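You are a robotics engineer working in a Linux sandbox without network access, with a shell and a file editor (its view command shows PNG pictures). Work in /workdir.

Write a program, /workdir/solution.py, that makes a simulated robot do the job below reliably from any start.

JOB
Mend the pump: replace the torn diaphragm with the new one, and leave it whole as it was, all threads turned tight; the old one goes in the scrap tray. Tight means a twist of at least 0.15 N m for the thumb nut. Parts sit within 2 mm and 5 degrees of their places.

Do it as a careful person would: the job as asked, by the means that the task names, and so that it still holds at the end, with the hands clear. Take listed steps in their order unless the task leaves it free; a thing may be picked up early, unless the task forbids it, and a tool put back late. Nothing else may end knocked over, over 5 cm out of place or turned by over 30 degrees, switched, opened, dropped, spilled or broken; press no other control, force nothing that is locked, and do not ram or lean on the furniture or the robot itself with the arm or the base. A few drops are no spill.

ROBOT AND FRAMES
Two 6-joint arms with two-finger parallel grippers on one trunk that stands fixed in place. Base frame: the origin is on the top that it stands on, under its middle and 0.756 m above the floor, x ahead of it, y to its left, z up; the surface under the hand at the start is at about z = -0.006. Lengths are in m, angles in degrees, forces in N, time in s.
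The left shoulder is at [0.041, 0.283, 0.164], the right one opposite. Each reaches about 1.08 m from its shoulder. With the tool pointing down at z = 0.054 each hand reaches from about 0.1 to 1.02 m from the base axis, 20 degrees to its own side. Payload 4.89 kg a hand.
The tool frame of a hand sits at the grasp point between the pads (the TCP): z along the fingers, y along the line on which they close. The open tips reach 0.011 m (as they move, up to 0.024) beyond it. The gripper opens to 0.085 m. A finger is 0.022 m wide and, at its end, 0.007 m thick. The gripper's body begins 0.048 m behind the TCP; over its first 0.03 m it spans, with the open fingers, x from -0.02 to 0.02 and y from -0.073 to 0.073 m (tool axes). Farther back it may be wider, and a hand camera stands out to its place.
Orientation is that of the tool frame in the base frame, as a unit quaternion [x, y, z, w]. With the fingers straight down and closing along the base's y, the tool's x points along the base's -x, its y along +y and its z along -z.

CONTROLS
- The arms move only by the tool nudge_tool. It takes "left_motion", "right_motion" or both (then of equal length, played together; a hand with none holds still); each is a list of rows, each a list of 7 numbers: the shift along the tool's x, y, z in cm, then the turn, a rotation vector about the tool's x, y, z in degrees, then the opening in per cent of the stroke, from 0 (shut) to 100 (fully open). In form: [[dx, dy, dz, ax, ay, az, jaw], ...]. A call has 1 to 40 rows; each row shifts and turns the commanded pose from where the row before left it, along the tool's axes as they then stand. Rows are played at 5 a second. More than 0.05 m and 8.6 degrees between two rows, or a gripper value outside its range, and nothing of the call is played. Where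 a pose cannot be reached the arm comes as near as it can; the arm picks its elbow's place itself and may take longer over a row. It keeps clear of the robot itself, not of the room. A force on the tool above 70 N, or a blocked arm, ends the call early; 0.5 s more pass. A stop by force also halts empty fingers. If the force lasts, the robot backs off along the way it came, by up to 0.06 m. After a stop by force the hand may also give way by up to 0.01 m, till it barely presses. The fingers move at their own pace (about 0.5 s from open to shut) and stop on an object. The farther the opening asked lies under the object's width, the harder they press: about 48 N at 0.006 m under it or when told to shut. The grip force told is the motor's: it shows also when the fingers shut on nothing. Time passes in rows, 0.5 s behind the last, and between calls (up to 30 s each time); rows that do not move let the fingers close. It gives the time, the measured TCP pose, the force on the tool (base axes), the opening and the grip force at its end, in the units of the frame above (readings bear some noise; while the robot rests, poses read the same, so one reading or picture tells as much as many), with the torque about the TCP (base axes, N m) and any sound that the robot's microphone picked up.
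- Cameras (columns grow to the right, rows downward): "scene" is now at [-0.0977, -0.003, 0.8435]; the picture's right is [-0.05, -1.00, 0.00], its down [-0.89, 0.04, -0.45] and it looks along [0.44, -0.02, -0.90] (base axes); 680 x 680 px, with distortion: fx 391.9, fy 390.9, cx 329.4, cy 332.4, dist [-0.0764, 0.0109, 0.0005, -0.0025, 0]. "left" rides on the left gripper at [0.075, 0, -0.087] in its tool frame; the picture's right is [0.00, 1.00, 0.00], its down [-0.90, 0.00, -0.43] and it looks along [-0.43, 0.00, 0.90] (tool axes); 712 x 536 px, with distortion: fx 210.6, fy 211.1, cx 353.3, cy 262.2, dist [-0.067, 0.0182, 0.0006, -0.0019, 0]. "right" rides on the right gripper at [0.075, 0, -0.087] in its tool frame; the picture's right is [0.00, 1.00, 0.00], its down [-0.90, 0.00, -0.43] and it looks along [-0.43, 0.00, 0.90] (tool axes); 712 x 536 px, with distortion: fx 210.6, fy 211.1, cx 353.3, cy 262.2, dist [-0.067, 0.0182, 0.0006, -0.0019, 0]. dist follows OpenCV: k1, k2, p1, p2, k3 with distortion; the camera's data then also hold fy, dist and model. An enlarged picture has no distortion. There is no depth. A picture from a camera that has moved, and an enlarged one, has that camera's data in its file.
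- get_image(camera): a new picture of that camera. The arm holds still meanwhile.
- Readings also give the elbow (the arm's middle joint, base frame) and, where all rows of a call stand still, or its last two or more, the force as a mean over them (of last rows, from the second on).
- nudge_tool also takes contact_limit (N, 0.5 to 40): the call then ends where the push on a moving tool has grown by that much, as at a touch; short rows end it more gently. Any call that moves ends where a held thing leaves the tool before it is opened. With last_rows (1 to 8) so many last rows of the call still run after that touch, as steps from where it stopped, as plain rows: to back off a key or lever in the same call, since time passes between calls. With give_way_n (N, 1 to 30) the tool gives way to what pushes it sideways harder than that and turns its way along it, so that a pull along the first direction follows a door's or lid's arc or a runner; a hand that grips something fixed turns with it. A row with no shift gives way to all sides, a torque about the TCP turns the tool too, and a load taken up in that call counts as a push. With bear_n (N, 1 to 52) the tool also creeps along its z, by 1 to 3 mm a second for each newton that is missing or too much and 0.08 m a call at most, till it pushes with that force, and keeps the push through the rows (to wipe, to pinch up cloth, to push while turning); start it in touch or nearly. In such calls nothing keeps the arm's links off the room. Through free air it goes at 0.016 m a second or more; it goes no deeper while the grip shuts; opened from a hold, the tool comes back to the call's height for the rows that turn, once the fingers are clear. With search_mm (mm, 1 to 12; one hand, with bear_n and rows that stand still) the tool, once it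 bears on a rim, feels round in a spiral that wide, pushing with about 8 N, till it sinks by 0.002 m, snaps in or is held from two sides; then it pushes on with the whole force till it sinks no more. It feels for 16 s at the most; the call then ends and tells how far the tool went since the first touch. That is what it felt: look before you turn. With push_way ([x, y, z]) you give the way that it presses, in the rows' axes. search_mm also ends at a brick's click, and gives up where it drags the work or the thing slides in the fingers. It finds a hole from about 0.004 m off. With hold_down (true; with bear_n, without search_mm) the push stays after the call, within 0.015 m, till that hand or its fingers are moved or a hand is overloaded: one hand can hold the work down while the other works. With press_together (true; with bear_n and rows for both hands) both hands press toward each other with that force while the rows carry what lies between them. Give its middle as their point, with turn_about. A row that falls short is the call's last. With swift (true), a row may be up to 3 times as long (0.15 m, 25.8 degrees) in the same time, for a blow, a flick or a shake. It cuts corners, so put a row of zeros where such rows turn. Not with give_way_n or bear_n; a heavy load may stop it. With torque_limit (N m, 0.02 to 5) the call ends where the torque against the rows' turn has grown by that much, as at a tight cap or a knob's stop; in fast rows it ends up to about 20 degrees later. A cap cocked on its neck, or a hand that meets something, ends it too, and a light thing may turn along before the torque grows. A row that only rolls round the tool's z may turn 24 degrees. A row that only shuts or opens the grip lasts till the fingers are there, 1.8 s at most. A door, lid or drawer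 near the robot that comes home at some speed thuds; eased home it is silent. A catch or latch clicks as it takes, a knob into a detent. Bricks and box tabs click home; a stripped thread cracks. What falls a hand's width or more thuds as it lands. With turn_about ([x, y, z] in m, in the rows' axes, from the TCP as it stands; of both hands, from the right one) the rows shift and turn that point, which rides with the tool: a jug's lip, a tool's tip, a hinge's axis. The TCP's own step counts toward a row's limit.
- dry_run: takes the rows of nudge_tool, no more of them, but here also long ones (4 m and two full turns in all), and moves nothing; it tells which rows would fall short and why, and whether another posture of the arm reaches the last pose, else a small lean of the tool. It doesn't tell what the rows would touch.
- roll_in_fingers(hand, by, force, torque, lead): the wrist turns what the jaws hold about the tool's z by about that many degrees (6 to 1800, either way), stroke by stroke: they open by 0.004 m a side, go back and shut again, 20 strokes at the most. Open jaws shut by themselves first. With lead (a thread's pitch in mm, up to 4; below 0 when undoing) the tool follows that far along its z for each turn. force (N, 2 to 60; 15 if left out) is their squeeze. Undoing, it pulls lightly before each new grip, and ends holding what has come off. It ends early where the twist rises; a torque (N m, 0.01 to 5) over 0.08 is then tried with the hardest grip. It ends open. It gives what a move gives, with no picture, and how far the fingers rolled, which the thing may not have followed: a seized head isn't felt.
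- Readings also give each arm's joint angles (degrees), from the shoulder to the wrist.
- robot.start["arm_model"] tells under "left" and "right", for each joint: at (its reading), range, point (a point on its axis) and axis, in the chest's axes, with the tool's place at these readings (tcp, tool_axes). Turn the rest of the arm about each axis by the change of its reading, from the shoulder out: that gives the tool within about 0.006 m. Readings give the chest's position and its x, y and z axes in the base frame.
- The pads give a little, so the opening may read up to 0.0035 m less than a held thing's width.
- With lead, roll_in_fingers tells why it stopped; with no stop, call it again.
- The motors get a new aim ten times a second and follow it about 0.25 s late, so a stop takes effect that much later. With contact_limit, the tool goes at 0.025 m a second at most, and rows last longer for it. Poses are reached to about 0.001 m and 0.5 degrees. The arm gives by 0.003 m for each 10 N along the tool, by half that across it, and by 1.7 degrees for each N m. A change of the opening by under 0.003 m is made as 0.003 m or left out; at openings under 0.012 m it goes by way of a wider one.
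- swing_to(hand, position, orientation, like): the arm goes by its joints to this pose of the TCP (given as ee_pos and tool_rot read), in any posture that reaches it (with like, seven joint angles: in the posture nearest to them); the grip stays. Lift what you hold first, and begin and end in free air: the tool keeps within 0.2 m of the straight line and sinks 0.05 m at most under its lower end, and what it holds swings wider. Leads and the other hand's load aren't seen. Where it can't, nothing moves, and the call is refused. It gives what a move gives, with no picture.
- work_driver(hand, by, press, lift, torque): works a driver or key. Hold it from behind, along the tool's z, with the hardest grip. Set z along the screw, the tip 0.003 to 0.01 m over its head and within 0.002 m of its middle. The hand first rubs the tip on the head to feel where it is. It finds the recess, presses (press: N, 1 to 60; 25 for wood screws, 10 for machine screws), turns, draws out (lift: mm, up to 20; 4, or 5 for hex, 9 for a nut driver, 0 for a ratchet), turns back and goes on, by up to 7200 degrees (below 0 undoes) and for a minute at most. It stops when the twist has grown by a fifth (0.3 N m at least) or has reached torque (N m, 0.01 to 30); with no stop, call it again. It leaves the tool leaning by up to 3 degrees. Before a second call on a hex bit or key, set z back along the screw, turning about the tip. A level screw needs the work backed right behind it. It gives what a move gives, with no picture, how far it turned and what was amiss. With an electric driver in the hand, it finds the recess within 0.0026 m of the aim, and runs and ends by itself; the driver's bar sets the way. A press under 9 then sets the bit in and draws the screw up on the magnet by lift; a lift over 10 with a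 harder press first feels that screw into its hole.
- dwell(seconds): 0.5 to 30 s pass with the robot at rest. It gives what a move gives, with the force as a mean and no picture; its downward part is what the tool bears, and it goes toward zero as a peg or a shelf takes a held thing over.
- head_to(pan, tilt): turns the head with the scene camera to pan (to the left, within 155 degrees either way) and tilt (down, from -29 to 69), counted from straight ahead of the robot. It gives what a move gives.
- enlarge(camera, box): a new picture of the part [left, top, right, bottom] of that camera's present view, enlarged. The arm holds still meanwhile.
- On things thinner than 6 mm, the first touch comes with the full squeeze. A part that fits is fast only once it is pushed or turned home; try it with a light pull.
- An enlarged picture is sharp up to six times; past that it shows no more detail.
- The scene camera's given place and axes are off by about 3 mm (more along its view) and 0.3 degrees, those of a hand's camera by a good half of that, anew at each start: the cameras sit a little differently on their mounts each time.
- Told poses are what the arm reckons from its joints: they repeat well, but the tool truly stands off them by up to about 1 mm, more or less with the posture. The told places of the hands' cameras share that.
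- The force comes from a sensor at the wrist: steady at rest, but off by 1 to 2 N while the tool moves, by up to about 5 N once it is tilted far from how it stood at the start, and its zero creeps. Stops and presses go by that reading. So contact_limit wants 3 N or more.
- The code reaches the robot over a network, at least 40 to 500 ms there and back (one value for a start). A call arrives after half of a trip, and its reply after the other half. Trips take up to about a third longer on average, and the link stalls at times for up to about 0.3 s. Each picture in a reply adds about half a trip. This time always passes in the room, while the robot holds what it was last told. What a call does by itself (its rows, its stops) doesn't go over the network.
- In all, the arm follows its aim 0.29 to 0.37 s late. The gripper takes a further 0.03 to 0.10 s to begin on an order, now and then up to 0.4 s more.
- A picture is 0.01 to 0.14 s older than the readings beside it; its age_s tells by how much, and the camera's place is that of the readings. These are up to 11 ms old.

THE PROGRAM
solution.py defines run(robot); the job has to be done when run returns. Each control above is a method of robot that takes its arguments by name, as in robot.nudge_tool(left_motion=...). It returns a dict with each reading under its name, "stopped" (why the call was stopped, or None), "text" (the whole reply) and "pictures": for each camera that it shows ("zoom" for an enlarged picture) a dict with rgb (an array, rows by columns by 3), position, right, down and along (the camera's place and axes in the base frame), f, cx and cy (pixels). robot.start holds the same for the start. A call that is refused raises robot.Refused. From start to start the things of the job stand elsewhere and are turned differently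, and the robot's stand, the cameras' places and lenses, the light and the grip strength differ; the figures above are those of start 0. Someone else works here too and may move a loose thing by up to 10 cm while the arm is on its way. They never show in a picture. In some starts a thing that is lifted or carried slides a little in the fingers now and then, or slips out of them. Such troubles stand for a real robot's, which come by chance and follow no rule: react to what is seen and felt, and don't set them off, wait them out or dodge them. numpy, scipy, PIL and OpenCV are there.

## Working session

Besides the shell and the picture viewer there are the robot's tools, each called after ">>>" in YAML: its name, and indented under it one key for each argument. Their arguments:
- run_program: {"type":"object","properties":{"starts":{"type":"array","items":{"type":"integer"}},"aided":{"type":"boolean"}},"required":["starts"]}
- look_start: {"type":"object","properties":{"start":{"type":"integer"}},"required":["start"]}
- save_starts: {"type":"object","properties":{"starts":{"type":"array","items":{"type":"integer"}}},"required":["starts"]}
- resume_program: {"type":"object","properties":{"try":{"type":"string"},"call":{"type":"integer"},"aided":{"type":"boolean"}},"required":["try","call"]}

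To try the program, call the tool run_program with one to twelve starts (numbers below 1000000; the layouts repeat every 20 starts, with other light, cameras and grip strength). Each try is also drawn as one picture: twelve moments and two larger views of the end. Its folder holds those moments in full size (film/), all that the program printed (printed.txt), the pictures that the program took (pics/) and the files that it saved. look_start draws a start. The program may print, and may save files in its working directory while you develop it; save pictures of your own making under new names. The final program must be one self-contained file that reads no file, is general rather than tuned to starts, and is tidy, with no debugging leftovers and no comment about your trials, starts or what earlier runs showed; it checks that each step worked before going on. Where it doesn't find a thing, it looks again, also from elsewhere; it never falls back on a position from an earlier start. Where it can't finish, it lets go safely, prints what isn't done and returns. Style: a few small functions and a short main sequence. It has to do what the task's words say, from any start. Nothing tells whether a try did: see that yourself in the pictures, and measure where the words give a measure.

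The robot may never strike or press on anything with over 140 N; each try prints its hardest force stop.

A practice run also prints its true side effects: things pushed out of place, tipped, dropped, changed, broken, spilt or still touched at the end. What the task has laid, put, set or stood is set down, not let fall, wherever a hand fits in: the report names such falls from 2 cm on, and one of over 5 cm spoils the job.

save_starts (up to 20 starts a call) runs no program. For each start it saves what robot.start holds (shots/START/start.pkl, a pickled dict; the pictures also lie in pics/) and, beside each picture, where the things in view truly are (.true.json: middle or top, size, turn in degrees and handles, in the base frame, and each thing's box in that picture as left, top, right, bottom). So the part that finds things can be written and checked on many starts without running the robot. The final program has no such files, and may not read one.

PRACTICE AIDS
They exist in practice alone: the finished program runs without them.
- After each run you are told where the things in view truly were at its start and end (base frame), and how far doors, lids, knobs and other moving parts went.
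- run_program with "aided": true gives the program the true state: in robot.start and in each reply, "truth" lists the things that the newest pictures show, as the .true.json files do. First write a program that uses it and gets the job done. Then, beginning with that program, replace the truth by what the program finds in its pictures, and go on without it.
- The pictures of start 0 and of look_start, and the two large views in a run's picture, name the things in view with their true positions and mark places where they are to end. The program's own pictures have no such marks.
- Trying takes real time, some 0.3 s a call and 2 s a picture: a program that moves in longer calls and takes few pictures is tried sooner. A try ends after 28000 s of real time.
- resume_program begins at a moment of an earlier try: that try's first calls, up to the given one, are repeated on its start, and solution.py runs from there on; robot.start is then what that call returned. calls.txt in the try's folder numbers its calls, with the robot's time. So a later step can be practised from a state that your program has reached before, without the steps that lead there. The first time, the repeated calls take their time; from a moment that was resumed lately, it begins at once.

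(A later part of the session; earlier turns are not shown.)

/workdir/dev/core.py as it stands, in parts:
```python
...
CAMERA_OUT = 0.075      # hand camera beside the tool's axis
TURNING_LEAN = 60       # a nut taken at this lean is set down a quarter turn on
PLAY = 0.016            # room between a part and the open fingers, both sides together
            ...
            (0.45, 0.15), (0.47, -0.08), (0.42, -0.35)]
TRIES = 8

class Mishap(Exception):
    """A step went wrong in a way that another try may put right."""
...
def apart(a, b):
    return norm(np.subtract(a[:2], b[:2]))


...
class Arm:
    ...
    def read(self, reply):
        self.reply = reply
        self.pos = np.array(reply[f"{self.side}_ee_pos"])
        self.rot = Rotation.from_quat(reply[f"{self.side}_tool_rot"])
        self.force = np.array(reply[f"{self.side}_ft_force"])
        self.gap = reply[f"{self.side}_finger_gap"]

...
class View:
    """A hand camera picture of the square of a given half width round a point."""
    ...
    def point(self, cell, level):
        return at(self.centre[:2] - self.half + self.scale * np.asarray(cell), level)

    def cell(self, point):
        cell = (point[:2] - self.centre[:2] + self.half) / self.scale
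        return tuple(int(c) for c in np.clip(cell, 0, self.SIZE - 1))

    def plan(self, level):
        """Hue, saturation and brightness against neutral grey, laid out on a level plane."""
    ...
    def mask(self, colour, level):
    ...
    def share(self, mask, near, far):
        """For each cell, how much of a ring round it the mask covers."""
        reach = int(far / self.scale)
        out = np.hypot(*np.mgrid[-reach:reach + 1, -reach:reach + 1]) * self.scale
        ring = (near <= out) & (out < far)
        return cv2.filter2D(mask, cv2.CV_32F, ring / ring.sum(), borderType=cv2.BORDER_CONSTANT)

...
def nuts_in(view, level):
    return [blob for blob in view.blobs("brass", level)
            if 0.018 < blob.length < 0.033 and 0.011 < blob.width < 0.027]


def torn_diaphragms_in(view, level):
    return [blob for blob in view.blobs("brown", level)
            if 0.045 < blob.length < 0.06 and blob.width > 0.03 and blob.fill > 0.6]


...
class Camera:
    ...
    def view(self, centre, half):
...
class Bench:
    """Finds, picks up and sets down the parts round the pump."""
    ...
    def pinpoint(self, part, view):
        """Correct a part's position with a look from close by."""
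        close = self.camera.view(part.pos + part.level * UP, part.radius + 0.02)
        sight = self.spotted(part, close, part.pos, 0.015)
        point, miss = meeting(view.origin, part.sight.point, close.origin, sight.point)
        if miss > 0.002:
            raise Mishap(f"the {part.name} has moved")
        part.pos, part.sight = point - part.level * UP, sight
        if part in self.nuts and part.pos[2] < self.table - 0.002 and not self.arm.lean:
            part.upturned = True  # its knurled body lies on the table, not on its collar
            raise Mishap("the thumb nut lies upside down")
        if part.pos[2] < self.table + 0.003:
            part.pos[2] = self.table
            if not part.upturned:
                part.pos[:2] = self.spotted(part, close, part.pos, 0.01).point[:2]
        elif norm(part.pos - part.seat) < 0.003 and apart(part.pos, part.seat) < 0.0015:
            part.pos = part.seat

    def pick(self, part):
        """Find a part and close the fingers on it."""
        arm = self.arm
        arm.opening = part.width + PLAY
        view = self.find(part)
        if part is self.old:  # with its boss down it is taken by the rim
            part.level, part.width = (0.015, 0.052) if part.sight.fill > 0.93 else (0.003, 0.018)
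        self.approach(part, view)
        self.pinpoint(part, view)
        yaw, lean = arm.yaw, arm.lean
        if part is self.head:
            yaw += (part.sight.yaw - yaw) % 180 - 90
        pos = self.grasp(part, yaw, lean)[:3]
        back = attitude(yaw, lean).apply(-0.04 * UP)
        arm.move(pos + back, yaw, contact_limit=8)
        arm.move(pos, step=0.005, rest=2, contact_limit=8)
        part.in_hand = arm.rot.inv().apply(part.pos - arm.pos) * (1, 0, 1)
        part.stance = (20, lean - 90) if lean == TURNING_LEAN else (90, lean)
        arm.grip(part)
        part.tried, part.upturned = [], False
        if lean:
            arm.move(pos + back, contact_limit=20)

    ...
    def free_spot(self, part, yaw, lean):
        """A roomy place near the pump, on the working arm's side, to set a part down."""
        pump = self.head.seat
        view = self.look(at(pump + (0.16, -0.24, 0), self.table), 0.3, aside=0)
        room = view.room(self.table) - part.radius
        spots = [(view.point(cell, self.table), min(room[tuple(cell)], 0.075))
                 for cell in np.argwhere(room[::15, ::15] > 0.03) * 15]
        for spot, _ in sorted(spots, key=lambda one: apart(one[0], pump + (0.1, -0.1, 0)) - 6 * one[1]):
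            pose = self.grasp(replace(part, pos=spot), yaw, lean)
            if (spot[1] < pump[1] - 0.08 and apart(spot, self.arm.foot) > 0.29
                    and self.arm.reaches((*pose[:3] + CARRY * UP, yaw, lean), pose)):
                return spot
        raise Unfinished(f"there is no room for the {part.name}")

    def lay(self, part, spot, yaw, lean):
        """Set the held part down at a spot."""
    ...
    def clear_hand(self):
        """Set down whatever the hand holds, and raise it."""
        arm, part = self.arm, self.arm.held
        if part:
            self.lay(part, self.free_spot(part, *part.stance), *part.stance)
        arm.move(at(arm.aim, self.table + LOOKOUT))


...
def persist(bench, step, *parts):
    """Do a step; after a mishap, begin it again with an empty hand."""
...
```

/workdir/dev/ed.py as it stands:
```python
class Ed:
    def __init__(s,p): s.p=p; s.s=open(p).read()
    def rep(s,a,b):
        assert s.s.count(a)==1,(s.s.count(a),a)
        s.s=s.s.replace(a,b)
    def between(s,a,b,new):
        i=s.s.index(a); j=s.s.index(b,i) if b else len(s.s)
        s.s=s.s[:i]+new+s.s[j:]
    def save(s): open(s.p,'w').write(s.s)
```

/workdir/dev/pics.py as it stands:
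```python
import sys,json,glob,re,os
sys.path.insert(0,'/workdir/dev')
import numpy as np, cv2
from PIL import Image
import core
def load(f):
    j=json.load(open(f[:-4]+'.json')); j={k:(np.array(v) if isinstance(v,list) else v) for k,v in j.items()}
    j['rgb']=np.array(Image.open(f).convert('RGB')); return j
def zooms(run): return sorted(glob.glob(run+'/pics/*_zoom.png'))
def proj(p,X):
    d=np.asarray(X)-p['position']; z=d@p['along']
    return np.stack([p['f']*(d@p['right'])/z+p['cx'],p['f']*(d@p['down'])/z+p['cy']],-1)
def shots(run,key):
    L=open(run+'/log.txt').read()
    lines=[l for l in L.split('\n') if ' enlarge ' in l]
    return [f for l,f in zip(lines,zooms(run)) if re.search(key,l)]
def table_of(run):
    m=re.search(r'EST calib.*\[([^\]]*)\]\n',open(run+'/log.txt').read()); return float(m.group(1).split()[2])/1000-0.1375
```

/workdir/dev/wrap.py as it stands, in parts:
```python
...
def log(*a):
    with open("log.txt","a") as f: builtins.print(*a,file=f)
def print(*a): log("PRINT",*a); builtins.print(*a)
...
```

```bash
cd /workdir && for s in 130 131 132; do echo == $s; grep -E "^(EST (find|pick) thumb|EST free|PRINT|END thumb)" runs/016_start$s/log.txt | sed 's/  */ /g' | cut -c1-130 | head -22; done; for s in 130 132; do n=$(grep -n "out of reach" runs/016_start$s/log.txt | grep PRINT | head -1 | cut -d: -f1); sed -n "$((n-9)),$((n+4))p" runs/016_start$s/log.txt | sed 's/  */ /g'| cut -c1-260; echo; done
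```

```text
== 130
EST free_spot thumb nut [ 209.1 -113.2 -5.4] err None None None
EST find thumb nut [203.1 14.1 127.7] err [0.1 0.1 3.7] (0, -84.0) [90. 22.7 22.1 97.9]
EST pick thumb nut [203. 14.1 124.6] err [-0. 0.1 0.6] (0, -84.0) [90. 26. 21.8 90.5]
EST find thumb nut [ 210. -113.4 -2.7] err [-0. 0.6 3.3] (0, -82.0) [180. 23.2 22.1 98.7]
PRINT Trying again: the thumb nut is not where it was expected.
EST find thumb nut [ 113.2 -113.2 -4.1] err [ 0.2 -0.2 1.9] (0, -79.0) [45. 22.8 22.8 98.4]
EST pick thumb nut [ 113.2 -113. -5.4] err [-33.8 -0. -20.4] (0, -79.0) [ 5.2 28. 22.5 91.1]
PRINT Trying again: the thumb nut had to be taken aslant.
EST free_spot thumb nut [209.1 -98.2 -5.4] err None None [ 5.2 28. 22.5 91.1]
PRINT Trying again: a pose is out of reach.
EST free_spot thumb nut [209.1 -98.2 -5.4] err None None [ 5.2 28. 22.5 91.1]
PRINT Trying again: the thumb nut has slipped out of the fingers.
EST find thumb nut [ 204.1 -161. -2.8] err [0.1 0. 3.2] (0, -57.0) [135. 23.2 22.8 98.4]
EST pick thumb nut [ 203.5 -160.9 -5.4] err [-0.5 0.1 0.6] (0, -57.0) [80.5 26.2 22.4 90.5]
END thumb nut [0.195, 0.09, 0.131] -84.0 0
END thumb nut [0.203, 0.014, 0.131] 20.0 0
== 131
EST free_spot thumb nut [370.5 -61.4 -2.7] err None None None
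EST find thumb nut [227.6 35.2 129.5] err [-0.4 -0.8 1.5] (0, -87.0) [146.3 22.2 21.8 98. ]
EST pick thumb nut [227.5 35.3 127.3] err [-0.5 -0.7 -0.7] (0, -87.0) [92.6 26.2 22. 90.7]
EST find thumb nut [370.7 -61.4 -2. ] err [-0.3 -0.4 0. ] (0, -85.0) [180. 22.7 22.1 98.5]
EST pick thumb nut [370.8 -61.2 0.6] err [-30.2 -17.2 -17.4] (0, -85.0) [21.8 28.3 22.6 92. ]
PRINT Trying again: the thumb nut had to be taken aslant.
EST free_spot thumb nut [370.5 -91.4 -2.7] err None None [21.8 28.3 22.6 92. ]
EST find thumb nut [367.5 -97.8 -0.9] err [-1.5 -0.8 6.1] (90, -70.0) [108.4 22. 15.4 96.8]
EST pick thumb nut [367.4 -97.5 4.5] err [-33.6 -11.5 -9.5] (90, -71.0) [19.3 25.2 22.2 85.4]
PRINT Trying again: the thumb nut had to be taken aslant.
EST free_spot thumb nut [370.5 -91.4 -2.7] err None None [19.3 25.2 22.2 85.4]
EST find thumb nut [365.5 -93.2 -4.4] err [-0.5 -1.2 -2.4] (180, -21.0) [180. 22.7 22.1 98.4]
EST pick thumb nut [365.3 -94. -2.7] err [ 0.3 -2. -0.7] (180, -21.0) [87.4 26.3 22.4 87.1]
END thumb nut [0.224, 0.112, 0.134] -87.0 0
END thumb nut [0.228, 0.036, 0.134] 66.0 180
== 132
EST free_spot thumb nut [ 319.4 -148.3 -3.8] err None None None
EST find thumb nut [188.1 -36.5 128.5] err [ 1.1 -0.5 2.5] (0, -92.0) [45. 22. 22. 98.2]
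EST pick thumb nut [187.8 -36.2 126.2] err [ 0.8 -0.2 0.2] (0, -92.0) [90. 26.1 21.8 91.1]
EST find thumb nut [ 319.8 -147.3 -3.8] err [ 0.8 -0.3 0.2] (0, -92.0) [45. 24. 24. 98.3]
EST pick thumb nut [ 319.4 -147.4 -0.7] err [-29.6 17.6 -16.7] (0, -92.0) [142.7 28.3 22.9 92.5]
PRINT Trying again: the thumb nut had to be taken aslant.
EST free_spot thumb nut [ 364.4 -163.3 -3.8] err None None [142.7 28.3 22.9 92.5]
PRINT Trying again: a pose is out of reach.
EST free_spot thumb nut [ 349.4 -163.3 -3.8] err None None [142.7 28.3 22.9 92.5]
PRINT Trying again: a pose is out of reach.
EST free_spot thumb nut [ 334.4 -148.3 -3.8] err None None [142.7 28.3 22.9 92.5]
PRINT Trying again: a pose is out of reach.
EST free_spot thumb nut [ 379.4 -178.3 -3.8] err None None [142.7 28.3 22.9 92.5]
PRINT Trying again: a pose is out of reach.
EST free_spot thumb nut [ 349.4 -163.3 -3.8] err None None [142.7 28.3 22.9 92.5]
PRINT Trying again: a pose is out of reach.
EST free_spot thumb nut [ 349.4 -163.3 -3.8] err None None [142.7 28.3 22.9 92.5]
PRINT Trying again: a pose is out of reach.
EST free_spot thumb nut [ 364.4 -163.3 -3.8] err None None [142.7 28.3 22.9 92.5]
PRINT Trying again: a pose is out of reach.
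PRINT CRASH Traceback (most recent call last):
END thumb nut [0.19, 0.04, 0.133] -92.0 0
103 dry_run clear_hand>free_spot>reaches right hand would fall short: row 3 (row 3: the arm would mee
104 dry_run clear_hand>free_spot>reaches right hand would fall short: row 3 (row 3: the arm would mee
105 dry_run clear_hand>free_spot>reaches right hand would fall short: row 3 (row 3: the arm would mee
106 dry_run clear_hand>free_spot>reaches every row is in reach
EST free_spot thumb nut [209.1 -98.2 -5.4] err None None [ 5.2 28. 22.5 91.1]
107 383.6 clear_hand>lay>carry>travel [ 187. -106.3 315. ] [ 19.8 -29.9 0.4] F [-1. 1.7 1. ] Tz -0.14 gap 21.5 in [-1.6 -0.7 30.9] 90 
108 390.3 clear_hand>lay>carry>travel [ 187.3 -106.5 162.6] [ 19.7 -29.9 0.5] F [-1.2 1.9 2.1] Tz -0.15 gap 21.5 in [-2. -0.7 31.8] 90 
109 392.6 clear_hand>lay>carry [ 187.3 -106.1 67.8] [ 19.7 -29.9 0.5] F [-0.9 2.1 1.7] Tz -0.15 gap 21.5 in [-2. -0.1 32.1] 90 
110 395.2 clear_hand>lay>sink [ 186. -106.6 36.6] [ 19.7 -29.9 0.5] F [-0.8 1.9 1.8] Tz -0.15 gap 21.5 in [-1.4 -0.4 31.5] 90 {'right hand out of reach, approached as far as the arm can': "row 9 (row 9: the arm would meet the robot's body; short by 0.003 m and
PRINT Trying again: a pose is out of reach.
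111 400.7 clear_hand>free_spot>look>travel [ 187.4 -104.7 313.8] [ 20.1 -29.6 -0.2] F [-0.7 2. 1.3] Tz -0.16 gap 21.5 in [-2. -0.2 32. ] 90 
112 405.0 clear_hand>free_spot>look>travel [ 360.9 -185.4 314.2] [90. 0.4 -0.1] F [-1.3 -0.4 0.1] Tz -0.01 gap 21.5 in [-7.6 -0.1 34.1] 60 
113 enlarge clear_hand>free_spot>look>view 1.44 times; it has an f, cx and cy of its own
114 dry_run clear_hand>free_spot>reaches right hand would fall short: row 3 (row 3: the arm would mee

101 dry_run clear_hand>free_spot>reaches right hand would fall short: row 3 (row 3: the arm would mee
102 dry_run clear_hand>free_spot>reaches right hand would fall short: row 3 (row 3: the arm would mee
103 dry_run clear_hand>free_spot>reaches right hand would fall short: row 3 (row 3: the arm would mee
104 dry_run clear_hand>free_spot>reaches every row is in reach
EST free_spot thumb nut [ 364.4 -163.3 -3.8] err None None [142.7 28.3 22.9 92.5]
105 377.0 clear_hand>lay>carry>travel [ 341.4 -171.6 317. ] [ 19.8 -30.3 0.4] F [-0.6 0.4 0.8] Tz -0.02 gap 21.6 in [-4.5 0.3 33.9] 90 
106 383.9 clear_hand>lay>carry>travel [ 341.3 -171.7 164.5] [ 20.3 -30. -0.2] F [-0.7 0.7 1.5] Tz -0.04 gap 21.6 in [-4.6 0.5 34.4] 90 
107 386.3 clear_hand>lay>carry [ 342. -171.4 69.4] [ 20.3 -30. -0.2] F [-0.5 0.4 1.4] Tz -0.01 gap 21.6 in [-4. 0.5 33.9] 90 
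108 388.2 clear_hand>lay>sink [ 341.3 -170.9 53.5] [ 20.3 -30. -0.2] F [-0.7 0.4 1.7] Tz -0.01 gap 21.6 in [-4.6 0.7 34.4] 90 {'right hand out of reach, approached as far as the arm can': "row 5 (row 5: the arm would meet the robot's body; short by 0.003 m and
PRINT Trying again: a pose is out of reach.
109 393.6 clear_hand>free_spot>look>travel [ 342.5 -171.9 315.6] [ 20.1 -29.7 0. ] F [-0.5 0.9 0.5] Tz -0.07 gap 21.6 in [-4.6 0.7 34.4] 90 
110 397.0 clear_hand>free_spot>look>travel [ 350.2 -238.8 315.1] [89.8 -0.2 0. ] F [-0.2 0.2 -0.3] Tz 0.0 gap 21.6 in [-12.7 0.2 38.1] 60 
111 enlarge clear_hand>free_spot>look>view 1.43 times; it has an f, cx and cy of its own
112 dry_run clear_hand>free_spot>reaches right hand would fall short: row 3 (row 3: the arm would mee
```

View /workdir/runs/016_start132/film.png

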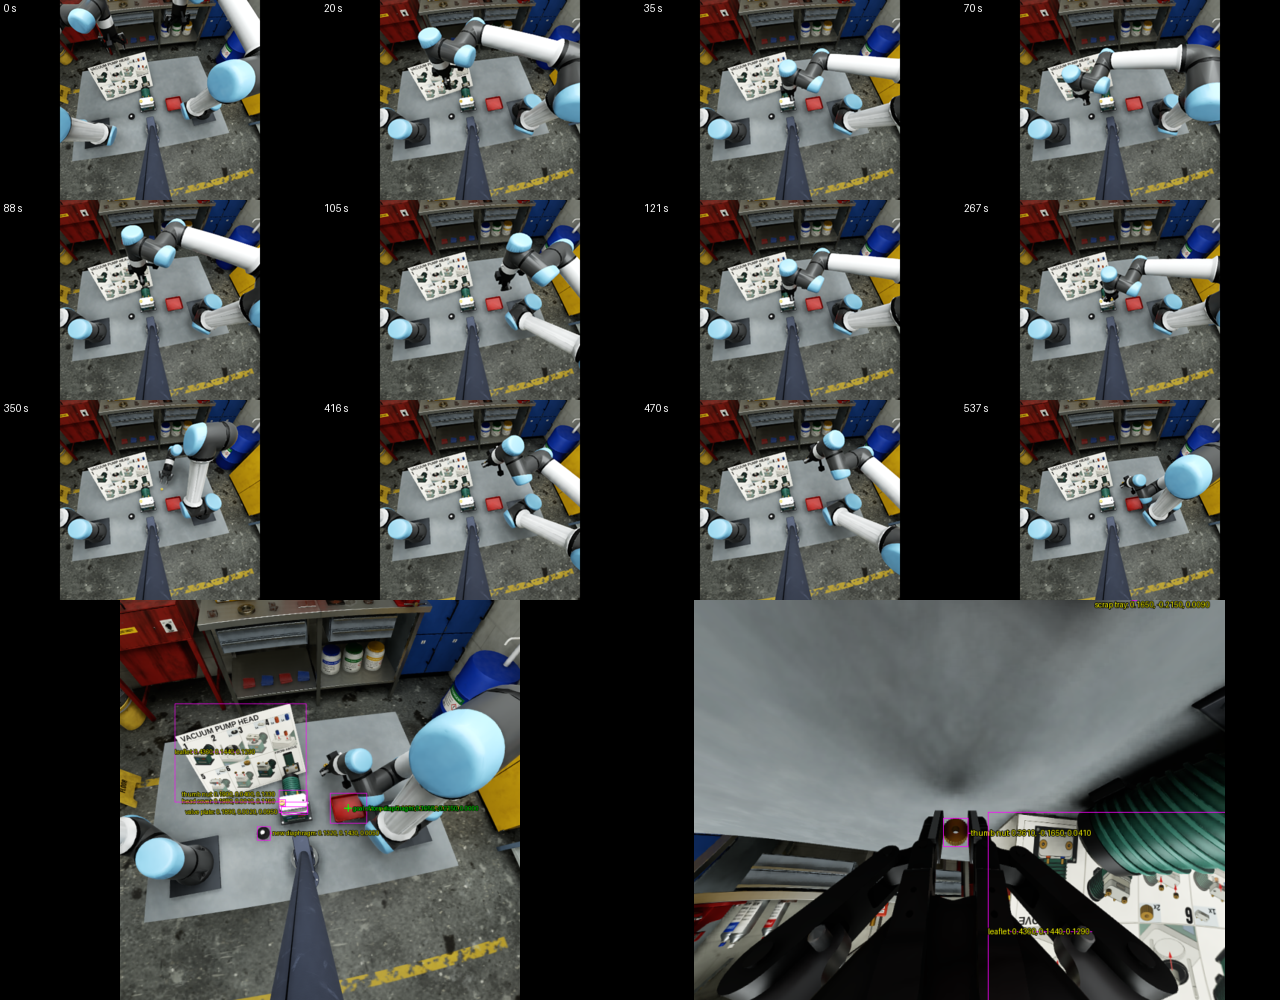

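```bash
cd /workdir && cat > /tmp/b.py <<'E'
import sys; sys.path.insert(0,'dev')
from pics import *
np.set_printoptions(precision=1,suppress=True,linewidth=220)
out=[]; ims={}
for run in sorted(glob.glob('runs/01[2-6]_*')):
    t=table_of(run); L=open(run+'/log.txt').read()
    lines=L.split('\n'); idx=[i for i,l in enumerate(lines) if ' enlarge ' in l]; z=zooms(run)
    for k,i in enumerate(idx):
        if 'pinpoint' not in lines[i] or k>=len(z): continue
        fnd=[l for l in lines[:i] if l.startswith('EST find')][-1]
        if 'thumb nut' not in fnd: continue
        pos=np.array(re.search(r'\[([^\]]*)\]',fnd).group(1).split(),float)/1000
        if pos[2]>0.05: continue
        tilt=int(re.search(r'\((\d+),',fnd).group(1))
        pos[2]=t
        c=core.View(load(z[k]),np.zeros(6),pos,0.031); b=core.nuts_in(c,t+0.0075)
        if not b: continue
        b=b[0]; h,s,v=c.plan(t+0.0075)
        dark=cv2.GaussianBlur(s*v,(0,0),0.0015/c.scale)
        m=cv2.circle(np.zeros(dark.shape,np.uint8),c.cell(b.point),int(0.006/c.scale),1,-1)
        hole=c.point(cv2.minMaxLoc(dark,m)[2],b.point[2])
        ray=b.point-c.origin; 
        rise=(hole-b.point)[:2]@ray[:2]/(ray[:2]@ray[:2])*-ray[2]
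        out.append((tilt,round(rise*1000,1),round(b.fill*100,1),run[5:]))
        x,y=c.cell(b.point); im=cv2.cvtColor(cv2.merge([h,s,v]),cv2.COLOR_HSV2BGR)*110
        cv2.circle(im,c.cell(hole),5,(0,0,255),-1); cv2.circle(im,(x,y),5,(255,0,0),-1)
        ims.setdefault(tilt,[]).append(cv2.resize(np.uint8(np.clip(cv2.getRectSubPix(im,(300,300),(x,y)),0,255)),(110,110)))
for tl in sorted({o[0] for o in out}): print(tl,sorted(float(o[1]) for o in out if o[0]==tl),sorted(float(o[2]) for o in out if o[0]==tl))
a=ims[0][:22]+ims[180]; a+=[a[0]*0]*(-len(a)%11)
cv2.imwrite('/tmp/m.png',np.vstack([np.hstack(a[i:i+11]) for i in range(0,len(a),11)]))
E
python3 /tmp/b.py; for r in runs/015_*; do echo -n "$(ls $r/pics | wc -l) "; done
```

```text
0 [0.0, 3.5, 3.7, 3.8, 3.9, 3.9, 3.9, 3.9, 3.9, 3.9, 4.0, 4.0, 4.0, 4.0, 4.0, 4.1, 4.1, 4.1, 4.1, 4.2, 4.3, 4.4, 4.5] [84.5, 87.9, 88.0, 89.2, 89.4, 90.2, 90.3, 90.4, 90.4, 90.5, 90.5, 90.6, 90.6, 90.6, 90.6, 90.7, 90.7, 91.1, 91.1, 91.2, 91.3, 92.0, 92.5]
90 [-4.7, 0.7] [77.3, 85.5]
180 [2.7, 3.8, 3.9, 5.3, 5.7, 5.9, 6.1] [77.9, 77.9, 81.4, 82.0, 86.8, 87.0, 87.2]
110 134 130 110 122 114 114 122 114 102 
```

View /tmp/m.png

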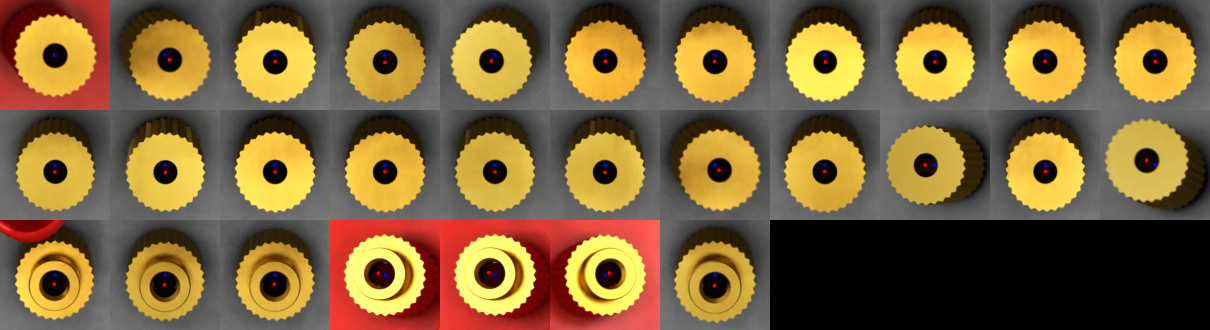

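```bash
cd /workdir && cat > /tmp/b.py <<'E'
import sys; sys.path.insert(0,'dev')
from pics import *
out=[]
for run in sorted(glob.glob('runs/01[2-6]_*')):
    t=table_of(run); L=open(run+'/log.txt').read()
    lines=L.split('\n'); idx=[i for i,l in enumerate(lines) if ' enlarge ' in l]; z=zooms(run)
    for k,i in enumerate(idx):
        if 'pinpoint' not in lines[i] or k>=len(z): continue
        fnd=[l for l in lines[:i] if l.startswith('EST find')][-1]
        if 'thumb nut' not in fnd: continue
        pos=np.array(re.search(r'\[([^\]]*)\]',fnd).group(1).split(),float)/1000
        tilt=int(re.search(r'\((\d+),',fnd).group(1))
        if pos[2]>0.05: tilt=-1
        else: pos[2]=t
        c=core.View(load(z[k]),np.zeros(6),pos,0.031); lv=pos[2]+0.0075
        if not core.nuts_in(c,lv): out.append((-2,len(idx)-len(z),0)); continue
        brass=c.plan(lv)[2]*c.mask("brass",lv)
        out.append((tilt,*[int(100*c.share(np.uint8(brass>f*np.median(brass[brass>0])),0.004,0.01).max()) for f in (0.6,0.75)]))
for tl in sorted({o[0] for o in out}): print(tl,sorted(o[1] for o in out if o[0]==tl)[:30],sorted(o[2] for o in out if o[0]==tl)[:30])
E
python3 /tmp/b.py; grep -c pinpoint runs/015_start12*/log.txt runs/012_start10*/log.txt; grep enlarge runs/015_start120/log.txt | tail -4 | cut -c1-70
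```

```text
runs/015_start120/log.txt:8
runs/015_start121/log.txt:8
runs/015_start122/log.txt:5
runs/015_start123/log.txt:8
runs/015_start124/log.txt:8
runs/015_start125/log.txt:8
runs/015_start126/log.txt:8
runs/015_start127/log.txt:8
runs/015_start128/log.txt:8
runs/015_start129/log.txt:8
runs/012_start101/log.txt:0
runs/012_start103/log.txt:0
runs/012_start105/log.txt:0
runs/012_start107/log.txt:0
runs/012_start109/log.txt:0
205 enlarge fit_nut>pick>pinpoint>view 5.58 times; it has an f, cx and
228 enlarge fit_nut>pick>approach>find>locate>look>view 2.24 times; it
230 enlarge fit_nut>pick>approach>find>locate>look>view 2.73 times; it
234 enlarge fit_nut>pick>pinpoint>view 7.90 times; it has an f, cx andTraceback (most recent call last):
  File "/tmp/b.py", line 12, in <module>
    tilt=int(re.search(r'\((\d+),',fnd).group(1))
             ^^^^^^^^^^^^^^^^^^^^^^^^^^^^^^^^
AttributeError: 'NoneType' object has no attribute 'group'
```

```bash
cd /workdir && sed -i "s/        tilt=int(re.search(r'\\\\((\\\\d+),',fnd).group(1))/        tilt=int((re.search(r'\\\\((\\\\d+),',fnd) or [0,-3])[1])/" /tmp/b.py && grep -n "tilt=int" /tmp/b.py && python3 /tmp/b.py
```

```text
12:        tilt=int((re.search(r'\((\d+),',fnd) or [0,-3])[1])
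-2 [0, 0, 0, 0, 0] [0, 0, 0, 0, 0]
-1 [99, 99, 100, 100, 100, 100, 100, 100, 100, 100, 100, 100, 100, 100, 100, 100, 100, 100, 100, 100, 100, 100, 100, 100, 100, 100, 100, 100, 100, 100] [88, 90, 93, 94, 95, 95, 95, 95, 95, 95, 96, 97, 98, 98, 98, 99, 99, 99, 99, 100, 100, 100, 100, 100, 100, 100, 100, 100, 100, 100]
0 [100, 100, 100, 100, 100, 100, 100, 100, 100, 100, 100, 100, 100, 100, 100, 100, 100, 100, 100, 100, 100, 100, 100] [100, 100, 100, 100, 100, 100, 100, 100, 100, 100, 100, 100, 100, 100, 100, 100, 100, 100, 100, 100, 100, 100, 100]
90 [54, 73] [49, 70]
180 [82, 82, 84, 86, 89, 91, 91] [77, 77, 79, 81, 84, 85, 85]
```

```bash
cd /workdir && python3 - <<'E'
import sys; sys.path.insert(0,'dev')
from ed import Ed
e=Ed('dev/core.py')
e.rep('''def torn_diaphragms_in(''','''def shows_top(view, nut):
    """True if a nut seen from close by shows its plain top, not the collar underneath."""
    brass = view.plan(nut.point[2])[2] * view.mask("brass", nut.point[2])
    bright = np.uint8(brass > 0.7 * np.median(brass[brass > 0]))
    return view.share(bright, 0.004, 0.01).max() > 0.93


def torn_diaphragms_in(''')
e.between('''        if part in self.nuts and part.pos[2] < self.table - 0.002''','''        if part.pos[2] < self.table + 0.003''','''        loose_nut = part in self.nuts and apart(part.pos, part.seat) > 0.008
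        if loose_nut and self.arm.lean != TURNING_LEAN and not shows_top(close, sight):
            part.upturned = True
            raise Mishap("the thumb nut is not the right way up")
''')
e.rep('''        for spot, _ in sorted(spots, key=lambda one: apart(one[0], pump + (0.1, -0.1, 0)) - 6 * one[1]):''','''        handy = pump + (0.3 if lean < 0 else 0.1, -0.1, 0)  # leaning back folds the arm up
        for spot, _ in sorted(spots, key=lambda one: apart(one[0], handy) - 6 * one[1]):''')
e.rep('''            self.lay(part, self.free_spot(part, *part.stance), *part.stance)''','''            stance, part.stance = part.stance, (90, 0)  # a second try is made upright
            self.lay(part, self.free_spot(part, *stance), *stance)''')
e.rep("TRIES = 8","TRIES = 10")
e.save()
E
cat dev/core.py dev/wrap.py > solution.py; cat >> solution.py <<'E'
def main(robot):
    b=Bench(robot)
    persist(b,park_left_arm); persist(b,survey)
    n=b.nuts[0]
    persist(b,put_aside,n); n.upturned=True
    persist(b,fit_nut,n); b.clear_hand()
E
python3 -c "import solution"
```

```text
(no output)
```

>>> run_program:
  starts: [130,131,132,133]
  aided: true

```text
start 130: the program ran to its end; ended at 630 s after 203 calls; force stops 0; side effects: none; picture: runs/017_start130/film.png
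truly, at the start (base frame, m): new diaphragm middle [0.077, 0.079, 0.003], turned -45.0 degrees; valve plate middle [0.199, 0.052, 0.093], turned -84.0 degrees; head cover middle [0.209, 0.053, 0.114], turned -84.0 degrees; thumb nut middle [0.195, 0.09, 0.131], turned -84.0 degrees; thumb nut middle [0.203, 0.014, 0.131], turned -84.0 degrees; scrap top [0.36, -0.084, -0.002], turned -82.0 degrees; leaflet middle [0.408, 0.406, 0.127], turned -100.0 degrees; scrap tray middle [0.36, -0.084, 0.007], turned -82.0 degrees
truly, at the end (base frame, m): new diaphragm middle [0.077, 0.079, 0.003], turned -45.0 degrees; valve plate middle [0.199, 0.052, 0.093], turned -84.0 degrees; head cover middle [0.209, 0.053, 0.114], turned -84.0 degrees; thumb nut middle [0.195, 0.09, 0.131], turned -84.0 degrees; thumb nut middle [0.503, -0.065, 0.005], turned 108.0 degrees; scrap top [0.36, -0.084, -0.002], turned -82.0 degrees; scrap tray middle [0.36, -0.084, 0.007], turned -82.0 degrees
Trying again: the thumb nut had to be taken aslant.
Trying again: the hand met something on its way.
Trying again: the hand met something on its way.
Trying again: the hand met something on its way.
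Trying again: the hand met something on its way.
Trying again: the hand met something on its way.
Trying again: the hand met something on its way.
Trying again: the hand met something on its way.
Trying again: the hand met something on its way.
Trying again: the hand met something on its way.
CRASH Traceback (most recent call last):
  File "solution.py", line 893, in run
    try: main(spy)
         ~~~~^^^^^
  File "solution.py", line 910, in main
    persist(b,fit_nut,n); b.clear_hand()
    ~~~~~~~^^^^^^^^^^^^^
  File "solution.py", line 796, in persist
    raise Unfinished(f"{TRIES} tries failed")
<run_path>.Unfinished: 10 tries failed

start 131: the program ran to its end; ended at 377 s after 108 calls; force stops 0; side effects: none; picture: runs/017_start131/film.png
truly, at the start (base frame, m): new diaphragm middle [0.122, 0.092, 0.006], turned 0.0 degrees; valve plate middle [0.226, 0.074, 0.097], turned -87.0 degrees; head cover middle [0.235, 0.074, 0.118], turned -87.0 degrees; thumb nut middle [0.224, 0.112, 0.134], turned -87.0 degrees; thumb nut middle [0.228, 0.036, 0.134], turned -87.0 degrees; scrap top [0.234, -0.172, 0.002], turned -66.0 degrees; leaflet middle [0.434, 0.411, 0.13], turned -89.0 degrees
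truly, at the end (base frame, m): new diaphragm middle [0.122, 0.092, 0.006], turned 0.0 degrees; valve plate middle [0.226, 0.074, 0.097], turned -87.0 degrees; head cover middle [0.235, 0.074, 0.118], turned -87.0 degrees; thumb nut middle [0.224, 0.112, 0.134], turned -87.0 degrees; thumb nut middle [0.534, -0.052, 0.009], turned -66.0 degrees; scrap top [0.234, -0.172, 0.002], turned -66.0 degrees
Trying again: the thumb nut had to be taken aslant.
CRASH Traceback (most recent call last):
  File "solution.py", line 893, in run
    try: main(spy)
         ~~~~^^^^^
  File "solution.py", line 910, in main
    persist(b,fit_nut,n); b.clear_hand()
    ~~~~~~~^^^^^^^^^^^^^
  File "solution.py", line 793, in persist
    return step(bench, *parts)
  File "solution.py", line 776, in fit_nut
    take(bench, nut)
    ~~~~^^^^^^^^^^^^
  File "solution.py", line 694, in take
    bench.pick(part)
    ~~~~~~~~~~^^^^^^
  File "solution.py", line 873, in w
    out=f(self,part,*a,**k)
  File "solution.py", line 544, in pick
    self.approach(part, view)
    ~~~~~~~~~~~~~^^^^^^^^^^^^
  File "solution.py", line 516, in approach
    raise Unfinished(f"the {part.name} is out of reach")
<run_path>.Unfinished: the thumb nut is out of reach

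start 132: the program ran to its end; ended at 835 s after 222 calls; force stops 0; side effects: none; picture: runs/017_start132/film.png
truly, at the start (base frame, m): new diaphragm middle [0.132, 0.143, 0.005], turned 120.0 degrees; valve plate middle [0.189, 0.002, 0.095], turned -92.0 degrees; head cover middle [0.198, 0.001, 0.116], turned -92.0 degrees; thumb nut middle [0.19, 0.04, 0.133], turned -92.0 degrees; thumb nut middle [0.187, -0.036, 0.133], turned -92.0 degrees; scrap top [0.165, -0.215, 0.0], turned -92.0 degrees; leaflet middle [0.436, 0.144, 0.129], turned -82.0 degrees
truly, at the end (base frame, m): new diaphragm middle [0.132, 0.143, 0.005], turned 120.0 degrees; valve plate middle [0.189, 0.002, 0.095], turned -92.0 degrees; head cover middle [0.198, 0.001, 0.116], turned -92.0 degrees; thumb nut middle [0.19, 0.04, 0.133], turned -92.0 degrees; thumb nut middle [0.187, -0.036, 0.133], turned 21.0 degrees; scrap top [0.165, -0.215, 0.0], turned -92.0 degrees; scrap tray middle [0.165, -0.215, 0.009], turned -92.0 degrees; leaflet middle [0.436, 0.144, 0.129], turned -82.0 degrees
Trying again: the thumb nut had to be taken aslant.
Trying again: the thumb nut had to be taken aslant.
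Trying again: the thumb nut is not where it was expected.
Trying again: the thumb nut is not the right way up.
Trying again: the thumb nut had to be taken aslant.
Trying again: the thumb nut had to be taken aslant.

start 133: the program ran to its end; ended at 396 s after 125 calls; force stops 0; side effects: none; picture: runs/017_start133/film.png
truly, at the start (base frame, m): new diaphragm middle [0.293, 0.207, 0.001], turned -70.0 degrees; valve plate middle [0.269, -0.027, 0.091], turned -95.0 degrees; head cover middle [0.279, -0.028, 0.112], turned -95.0 degrees; thumb nut middle [0.272, 0.011, 0.129], turned -95.0 degrees; thumb nut middle [0.266, -0.065, 0.129], turned -95.0 degrees; scrap top [0.396, -0.213, -0.004], turned -111.0 degrees; leaflet middle [0.585, 0.165, 0.125], turned -107.0 degrees; scrap tray middle [0.396, -0.213, 0.005], turned -111.0 degrees
truly, at the end (base frame, m): new diaphragm middle [0.293, 0.207, 0.001], turned -70.0 degrees; valve plate middle [0.269, -0.027, 0.091], turned -95.0 degrees; head cover middle [0.279, -0.028, 0.112], turned -95.0 degrees; thumb nut middle [0.272, 0.011, 0.129], turned -95.0 degrees; thumb nut middle [0.577, -0.146, 0.003], turned -70.0 degrees; scrap top [0.396, -0.213, -0.004], turned -111.0 degrees; scrap tray middle [0.396, -0.213, 0.005], turned -111.0 degrees; leaflet middle [0.585, 0.165, 0.125], turned -107.0 degrees
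Trying again: a pose is out of reach.
Trying again: the thumb nut had to be taken aslant.
CRASH Traceback (most recent call last):
  File "solution.py", line 893, in run
    try: main(spy)
         ~~~~^^^^^
  File "solution.py", line 910, in main
    persist(b,fit_nut,n); b.clear_hand()
    ~~~~~~~^^^^^^^^^^^^^
  File "solution.py", line 793, in persist
    return step(bench, *parts)
  File "solution.py", line 776, in fit_nut
    take(bench, nut)
    ~~~~^^^^^^^^^^^^
  File "solution.py", line 694, in take
    bench.pick(part)
    ~~~~~~~~~~^^^^^^
  File "solution.py", line 873, in w
    out=f(self,part,*a,**k)
  File "solution.py", line 544, in pick
    self.approach(part, view)
    ~~~~~~~~~~~~~^^^^^^^^^^^^
  File "solution.py", line 516, in approach
    raise Unfinished(f"the {part.name} is out of reach")
<run_path>.Unfinished: the thumb nut is out of reach
```

```bash
cd /workdir && for s in 130 131 133; do echo == $s; n=$(grep -n "aslant" runs/017_start$s/log.txt | head -1 | cut -d: -f1); sed -n "$((n-3)),$((n+30))p" runs/017_start$s/log.txt | grep -v -E "enlarge|look>travel|File|^ " | sed 's/  */ /g'| cut -c1-170 | head -24; done
```

```text
== 130
83 336.2 fit_nut>pick>grip>jaws [ 197.4 -113.9 18. ] [179.7 59.9 -0.3] F [-1.8 1.6 2.4] Tz -0.18 gap 21.5 
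84 338.6 fit_nut>pick [ 162.9 -113.7 37.6] [179.7 59.9 -0.3] F [-1.5 0.8 1.7] Tz -0.11 gap 21.5 in [-14.3 0.4 22.3] 0 
EST pick thumb nut [ 209.5 -113.7 -5.8] err [ 34.5 0.3 -19.8] (0, -84.0) [177.6 28.1 22.5 91. ]
PRINT Trying again: the thumb nut had to be taken aslant.
88 dry_run clear_hand>free_spot>reaches every row is in reach
EST free_spot thumb nut [509.1 -67.9 -5.8] err None None [177.6 28.1 22.5 91. ]
89 352.5 clear_hand>lay>carry>travel [486. -75.5 314.3] [ 20.2 -30.1 -0.1] F [-0.5 1.6 1.1] Tz -0.11 gap 21.5 in [-2.4 -0.3 29.5] 90 
90 359.3 clear_hand>lay>carry>travel [486.6 -75.9 161.8] [ 20.1 -30.1 0.1] F [-1.2 1.6 1.7] Tz -0.13 gap 21.5 in [-3.1 -0.1 29.3] 90 
91 361.6 clear_hand>lay>carry [487.2 -75.6 67.2] [ 20.1 -30.1 0.1] F [-1.5 1.9 1.5] Tz -0.15 gap 21.5 in [-2.8 -0.2 28.5] 90 
92 365.0 clear_hand>lay>sink [487.6 -75.5 20.8] [ 20.1 -30.1 0.1] F [-0.4 2.1 2.5] Tz -0.13 gap 21.5 in [-3. -0.5 29.3] 90 stopped in row 14 CONTACT 
93 366.3 clear_hand>lay>release>jaws [487.5 -75.5 20.8] [ 20.1 -30.1 0.1] F [-0.8 2.3 1.9] Tz -0.16 gap 38.2 
94 367.4 clear_hand>lay [487.4 -75.9 70.6] [ 20.1 -30.1 0.1] F [-0.8 1.6 1.7] Tz -0.14 gap 38.2 
95 369.6 clear_hand [486.6 -74.9 314.5] [ 20.1 -30.1 0.1] F [-0.8 2.1 1.3] Tz -0.17 gap 38.2 
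EST find thumb nut [502.8 -64.7 -2.5] err [-0.2 0.3 7.5] (90, 108.0) [108.4 22.2 15.4 97.1]
100 dry_run fit_nut>pick>approach>reaches right hand would fall short: row 3 (row 3: joint 3 at its en
101 dry_run fit_nut>pick>approach>reaches every row is in reach
102 379.4 fit_nut>pick>approach>travel [449.9 -81.8 314.9] [-161.5 60. 0.1] F [-1.2 2.2 1.7] Tz -0.32 gap 38.2 
103 391.0 fit_nut>pick>approach>travel [448.6 -82.3 48.2] [-161.5 60. 0.1] F [-1.3 2.5 2.3] Tz -0.34 gap 38.2 
105 392.3 fit_nut>pick [457.5 -79.9 42.6] [-161.5 60. 0.1] F [-1.8 1.7 2.2] Tz -0.26 gap 38.2 
106 395.5 fit_nut>pick [481.9 -71.6 40. ] [-161.5 60. 0.1] F [-1.7 2.3 1.8] Tz -0.37 gap 38.2 stopped in row 10 (right hand): the arm was blocked (forearm on something ou
PRINT Trying again: the hand met something on its way.
107 397.6 clear_hand [481.4 -72. 313.5] [-161.3 59.9 0.1] F [-1.8 2.6 1.4] Tz -0.4 gap 38.2 {'hardest press of base, trunk or arm so far': '69 N', 'stops so far': 1}
== 131
89 338.7 fit_nut>pick>grip>jaws [380.2 -56. 24.8] [29.4 59.9 -0.4] F [-1.5 -1.2 0.3] Tz 0.06 gap 21.7 
90 341.1 fit_nut>pick [409.7 -39.4 44.4] [30. 60.2 0.3] F [-2.4 -1.1 -0.9] Tz 0.13 gap 21.7 in [-18.2 -0.1 23.3] 0 
EST pick thumb nut [370. -61.6 0.7] err [-30. -16.6 -16.3] (0, -88.0) [19.6 28.3 22.8 92.2]
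PRINT Trying again: the thumb nut had to be taken aslant.
94 dry_run clear_hand>free_spot>reaches every row is in reach
EST free_spot thumb nut [535.5 -46.5 -2.7] err None None [19.6 28.3 22.8 92.2]
95 354.1 clear_hand>lay>carry>travel [512.4 -55. 317.2] [ 20. -30. -0.2] F [-0.3 1.5 -1. ] Tz -0.09 gap 21.7 in [-4.9 0. 33.1] 90 
96 361.1 clear_hand>lay>carry>travel [513.2 -54.9 163.5] [ 20. -29.8 -0.2] F [ 0.1 1.6 -0.5] Tz -0.06 gap 21.7 in [-5. -0.2 33.4] 90 
97 363.4 clear_hand>lay>carry [513.5 -54.5 68. ] [ 20. -30. -0.2] F [-0.1 1.8 -0.9] Tz -0.08 gap 21.7 in [-5.1 0.5 33. ] 90 
98 366.7 clear_hand>lay>sink [513.5 -55.2 23.8] [ 20. -29.8 -0.2] F [ 0.3 1.4 -0.1] Tz -0.05 gap 21.7 in [-4.7 0.2 33.6] 90 stopped in row 14 CONTACT 
99 368.0 clear_hand>lay>release>jaws [513.5 -55.2 23.8] [ 20. -29.8 -0.2] F [-0.1 1.8 -1. ] Tz -0.08 gap 38.4 
100 369.1 clear_hand>lay [512.2 -55.1 74.1] [ 20. -29.8 -0.2] F [ 0. 1.6 -1.2] Tz -0.09 gap 38.4 
101 371.3 clear_hand [513. -56.8 317.8] [ 20. -29.8 -0.2] F [ 0.2 1.8 -1.2] Tz -0.1 gap 38.4 
EST find thumb nut [533.5 -52.5 1.1] err [-0.5 -0.5 8.1] (90, -66.0) [114.4 22.3 15.1 97.3]
106 dry_run fit_nut>pick>approach>reaches right hand would fall short: row 2, 3 (row 2: joint 3 at its
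107 dry_run fit_nut>pick>approach>reaches right hand would fall short: row 3, 4 (row 3: joint 6 at its
PRINT CRASH Traceback (most recent call last):
== 133
106 355.7 fit_nut>pick>grip>jaws [ 255.8 -189.7 20.7] [-60.2 60. -0.3] F [ 0.8 -0.5 0.6] Tz -0.02 gap 21.5 
107 358.0 fit_nut>pick [ 273.8 -219.3 40.5] [-60.2 60. -0.3] F [-0.2 0.7 -0.4] Tz -0.06 gap 21.5 in [-18.5 -0.7 24.9] 0 
EST pick thumb nut [ 250.4 -179. -4.3] err [-16.6 30. -16.3] (0, -95.0) [126.4 28.1 22.8 91.7]
PRINT Trying again: the thumb nut had to be taken aslant.
111 dry_run clear_hand>free_spot>reaches every row is in reach
EST free_spot thumb nut [ 579.4 -147. -7.6] err None None [126.4 28.1 22.8 91.7]
112 373.1 clear_hand>lay>carry>travel [ 554.7 -154.6 313.2] [ 19.7 -30.3 0.3] F [ 1.6 0.1 -0.7] Tz -0.03 gap 21.5 in [-4.5 0.1 35.3] 90 
113 380.0 clear_hand>lay>carry>travel [ 556.4 -154.1 159.7] [ 19.9 -30.3 0.2] F [ 2.1 0.4 -0.3] Tz -0.02 gap 21.5 in [-4.8 -0.5 34.9] 90 
114 382.3 clear_hand>lay>carry [ 556.4 -154.1 63.8] [ 19.9 -30.3 0.2] F [ 2. 0.5 -0.2] Tz -0.02 gap 21.5 in [-4.8 -0.5 35. ] 90 
115 385.6 clear_hand>lay>sink [ 556.7 -153.7 18.8] [ 19.9 -30.3 0.2] F [1.7 0. 1. ] Tz 0.01 gap 21.5 in [-4.7 0.2 35. ] 90 stopped in row 14 CONTACT 
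116 386.9 clear_hand>lay>release>jaws [ 556.7 -153.7 18.8] [ 19.9 -30.3 0.2] F [1.8 0.3 0.4] Tz -0.02 gap 38.5 
117 387.9 clear_hand>lay [ 556.9 -153.9 69.2] [ 20.1 -30.1 -0.3] F [ 2.1 0.4 -0.9] Tz -0.04 gap 38.5 
118 390.0 clear_hand [ 556.7 -153.2 312.2] [ 20.1 -30.1 -0.3] F [ 1.6 0.8 -1.2] Tz -0.08 gap 38.5 
EST find thumb nut [ 577.2 -146.8 -5.8] err [ 0.2 -0.8 6.2] (90, -70.0) [110.6 22.3 15.3 97. ]
123 dry_run fit_nut>pick>approach>reaches right hand would fall short: row 3, 4 (row 3: joint 3 at its
124 dry_run fit_nut>pick>approach>reaches right hand would fall short: row 3, 4 (row 3: joint 6 at its
PRINT CRASH Traceback (most recent call last):
```

```bash
cd /workdir && python3 - <<'E'
import sys; sys.path.insert(0,'dev')
from ed import Ed
e=Ed('dev/core.py')
e.rep('''        handy = pump + (0.3 if lean < 0 else 0.1, -0.1, 0)  # leaning back folds the arm up
''','''        handy = pump + (0.1, -0.1, 0)
''')
e.rep("TURNING_LEAN = 60       # a nut taken at this lean is set down a quarter turn on","TURNING_LEAN = 40       # a nut is turned over by setting it down at the opposite lean")
e.rep("(20, lean - 90) if lean == TURNING_LEAN else (90, lean)","(110, -lean if lean == TURNING_LEAN else lean)")
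e.save()
E
cat > dev/t_turn.py <<'E'
def main(robot):
    b=Bench(robot)
    persist(b,park_left_arm); persist(b,survey)
    n=b.nuts[0]
    persist(b,put_aside,n); n.upturned=True
    try: persist(b,take,n)
    except Unfinished as e: print(e)
E
cat dev/core.py dev/wrap.py dev/t_turn.py > solution.py; python3 -c "import solution"
```

```text
(no output)
```

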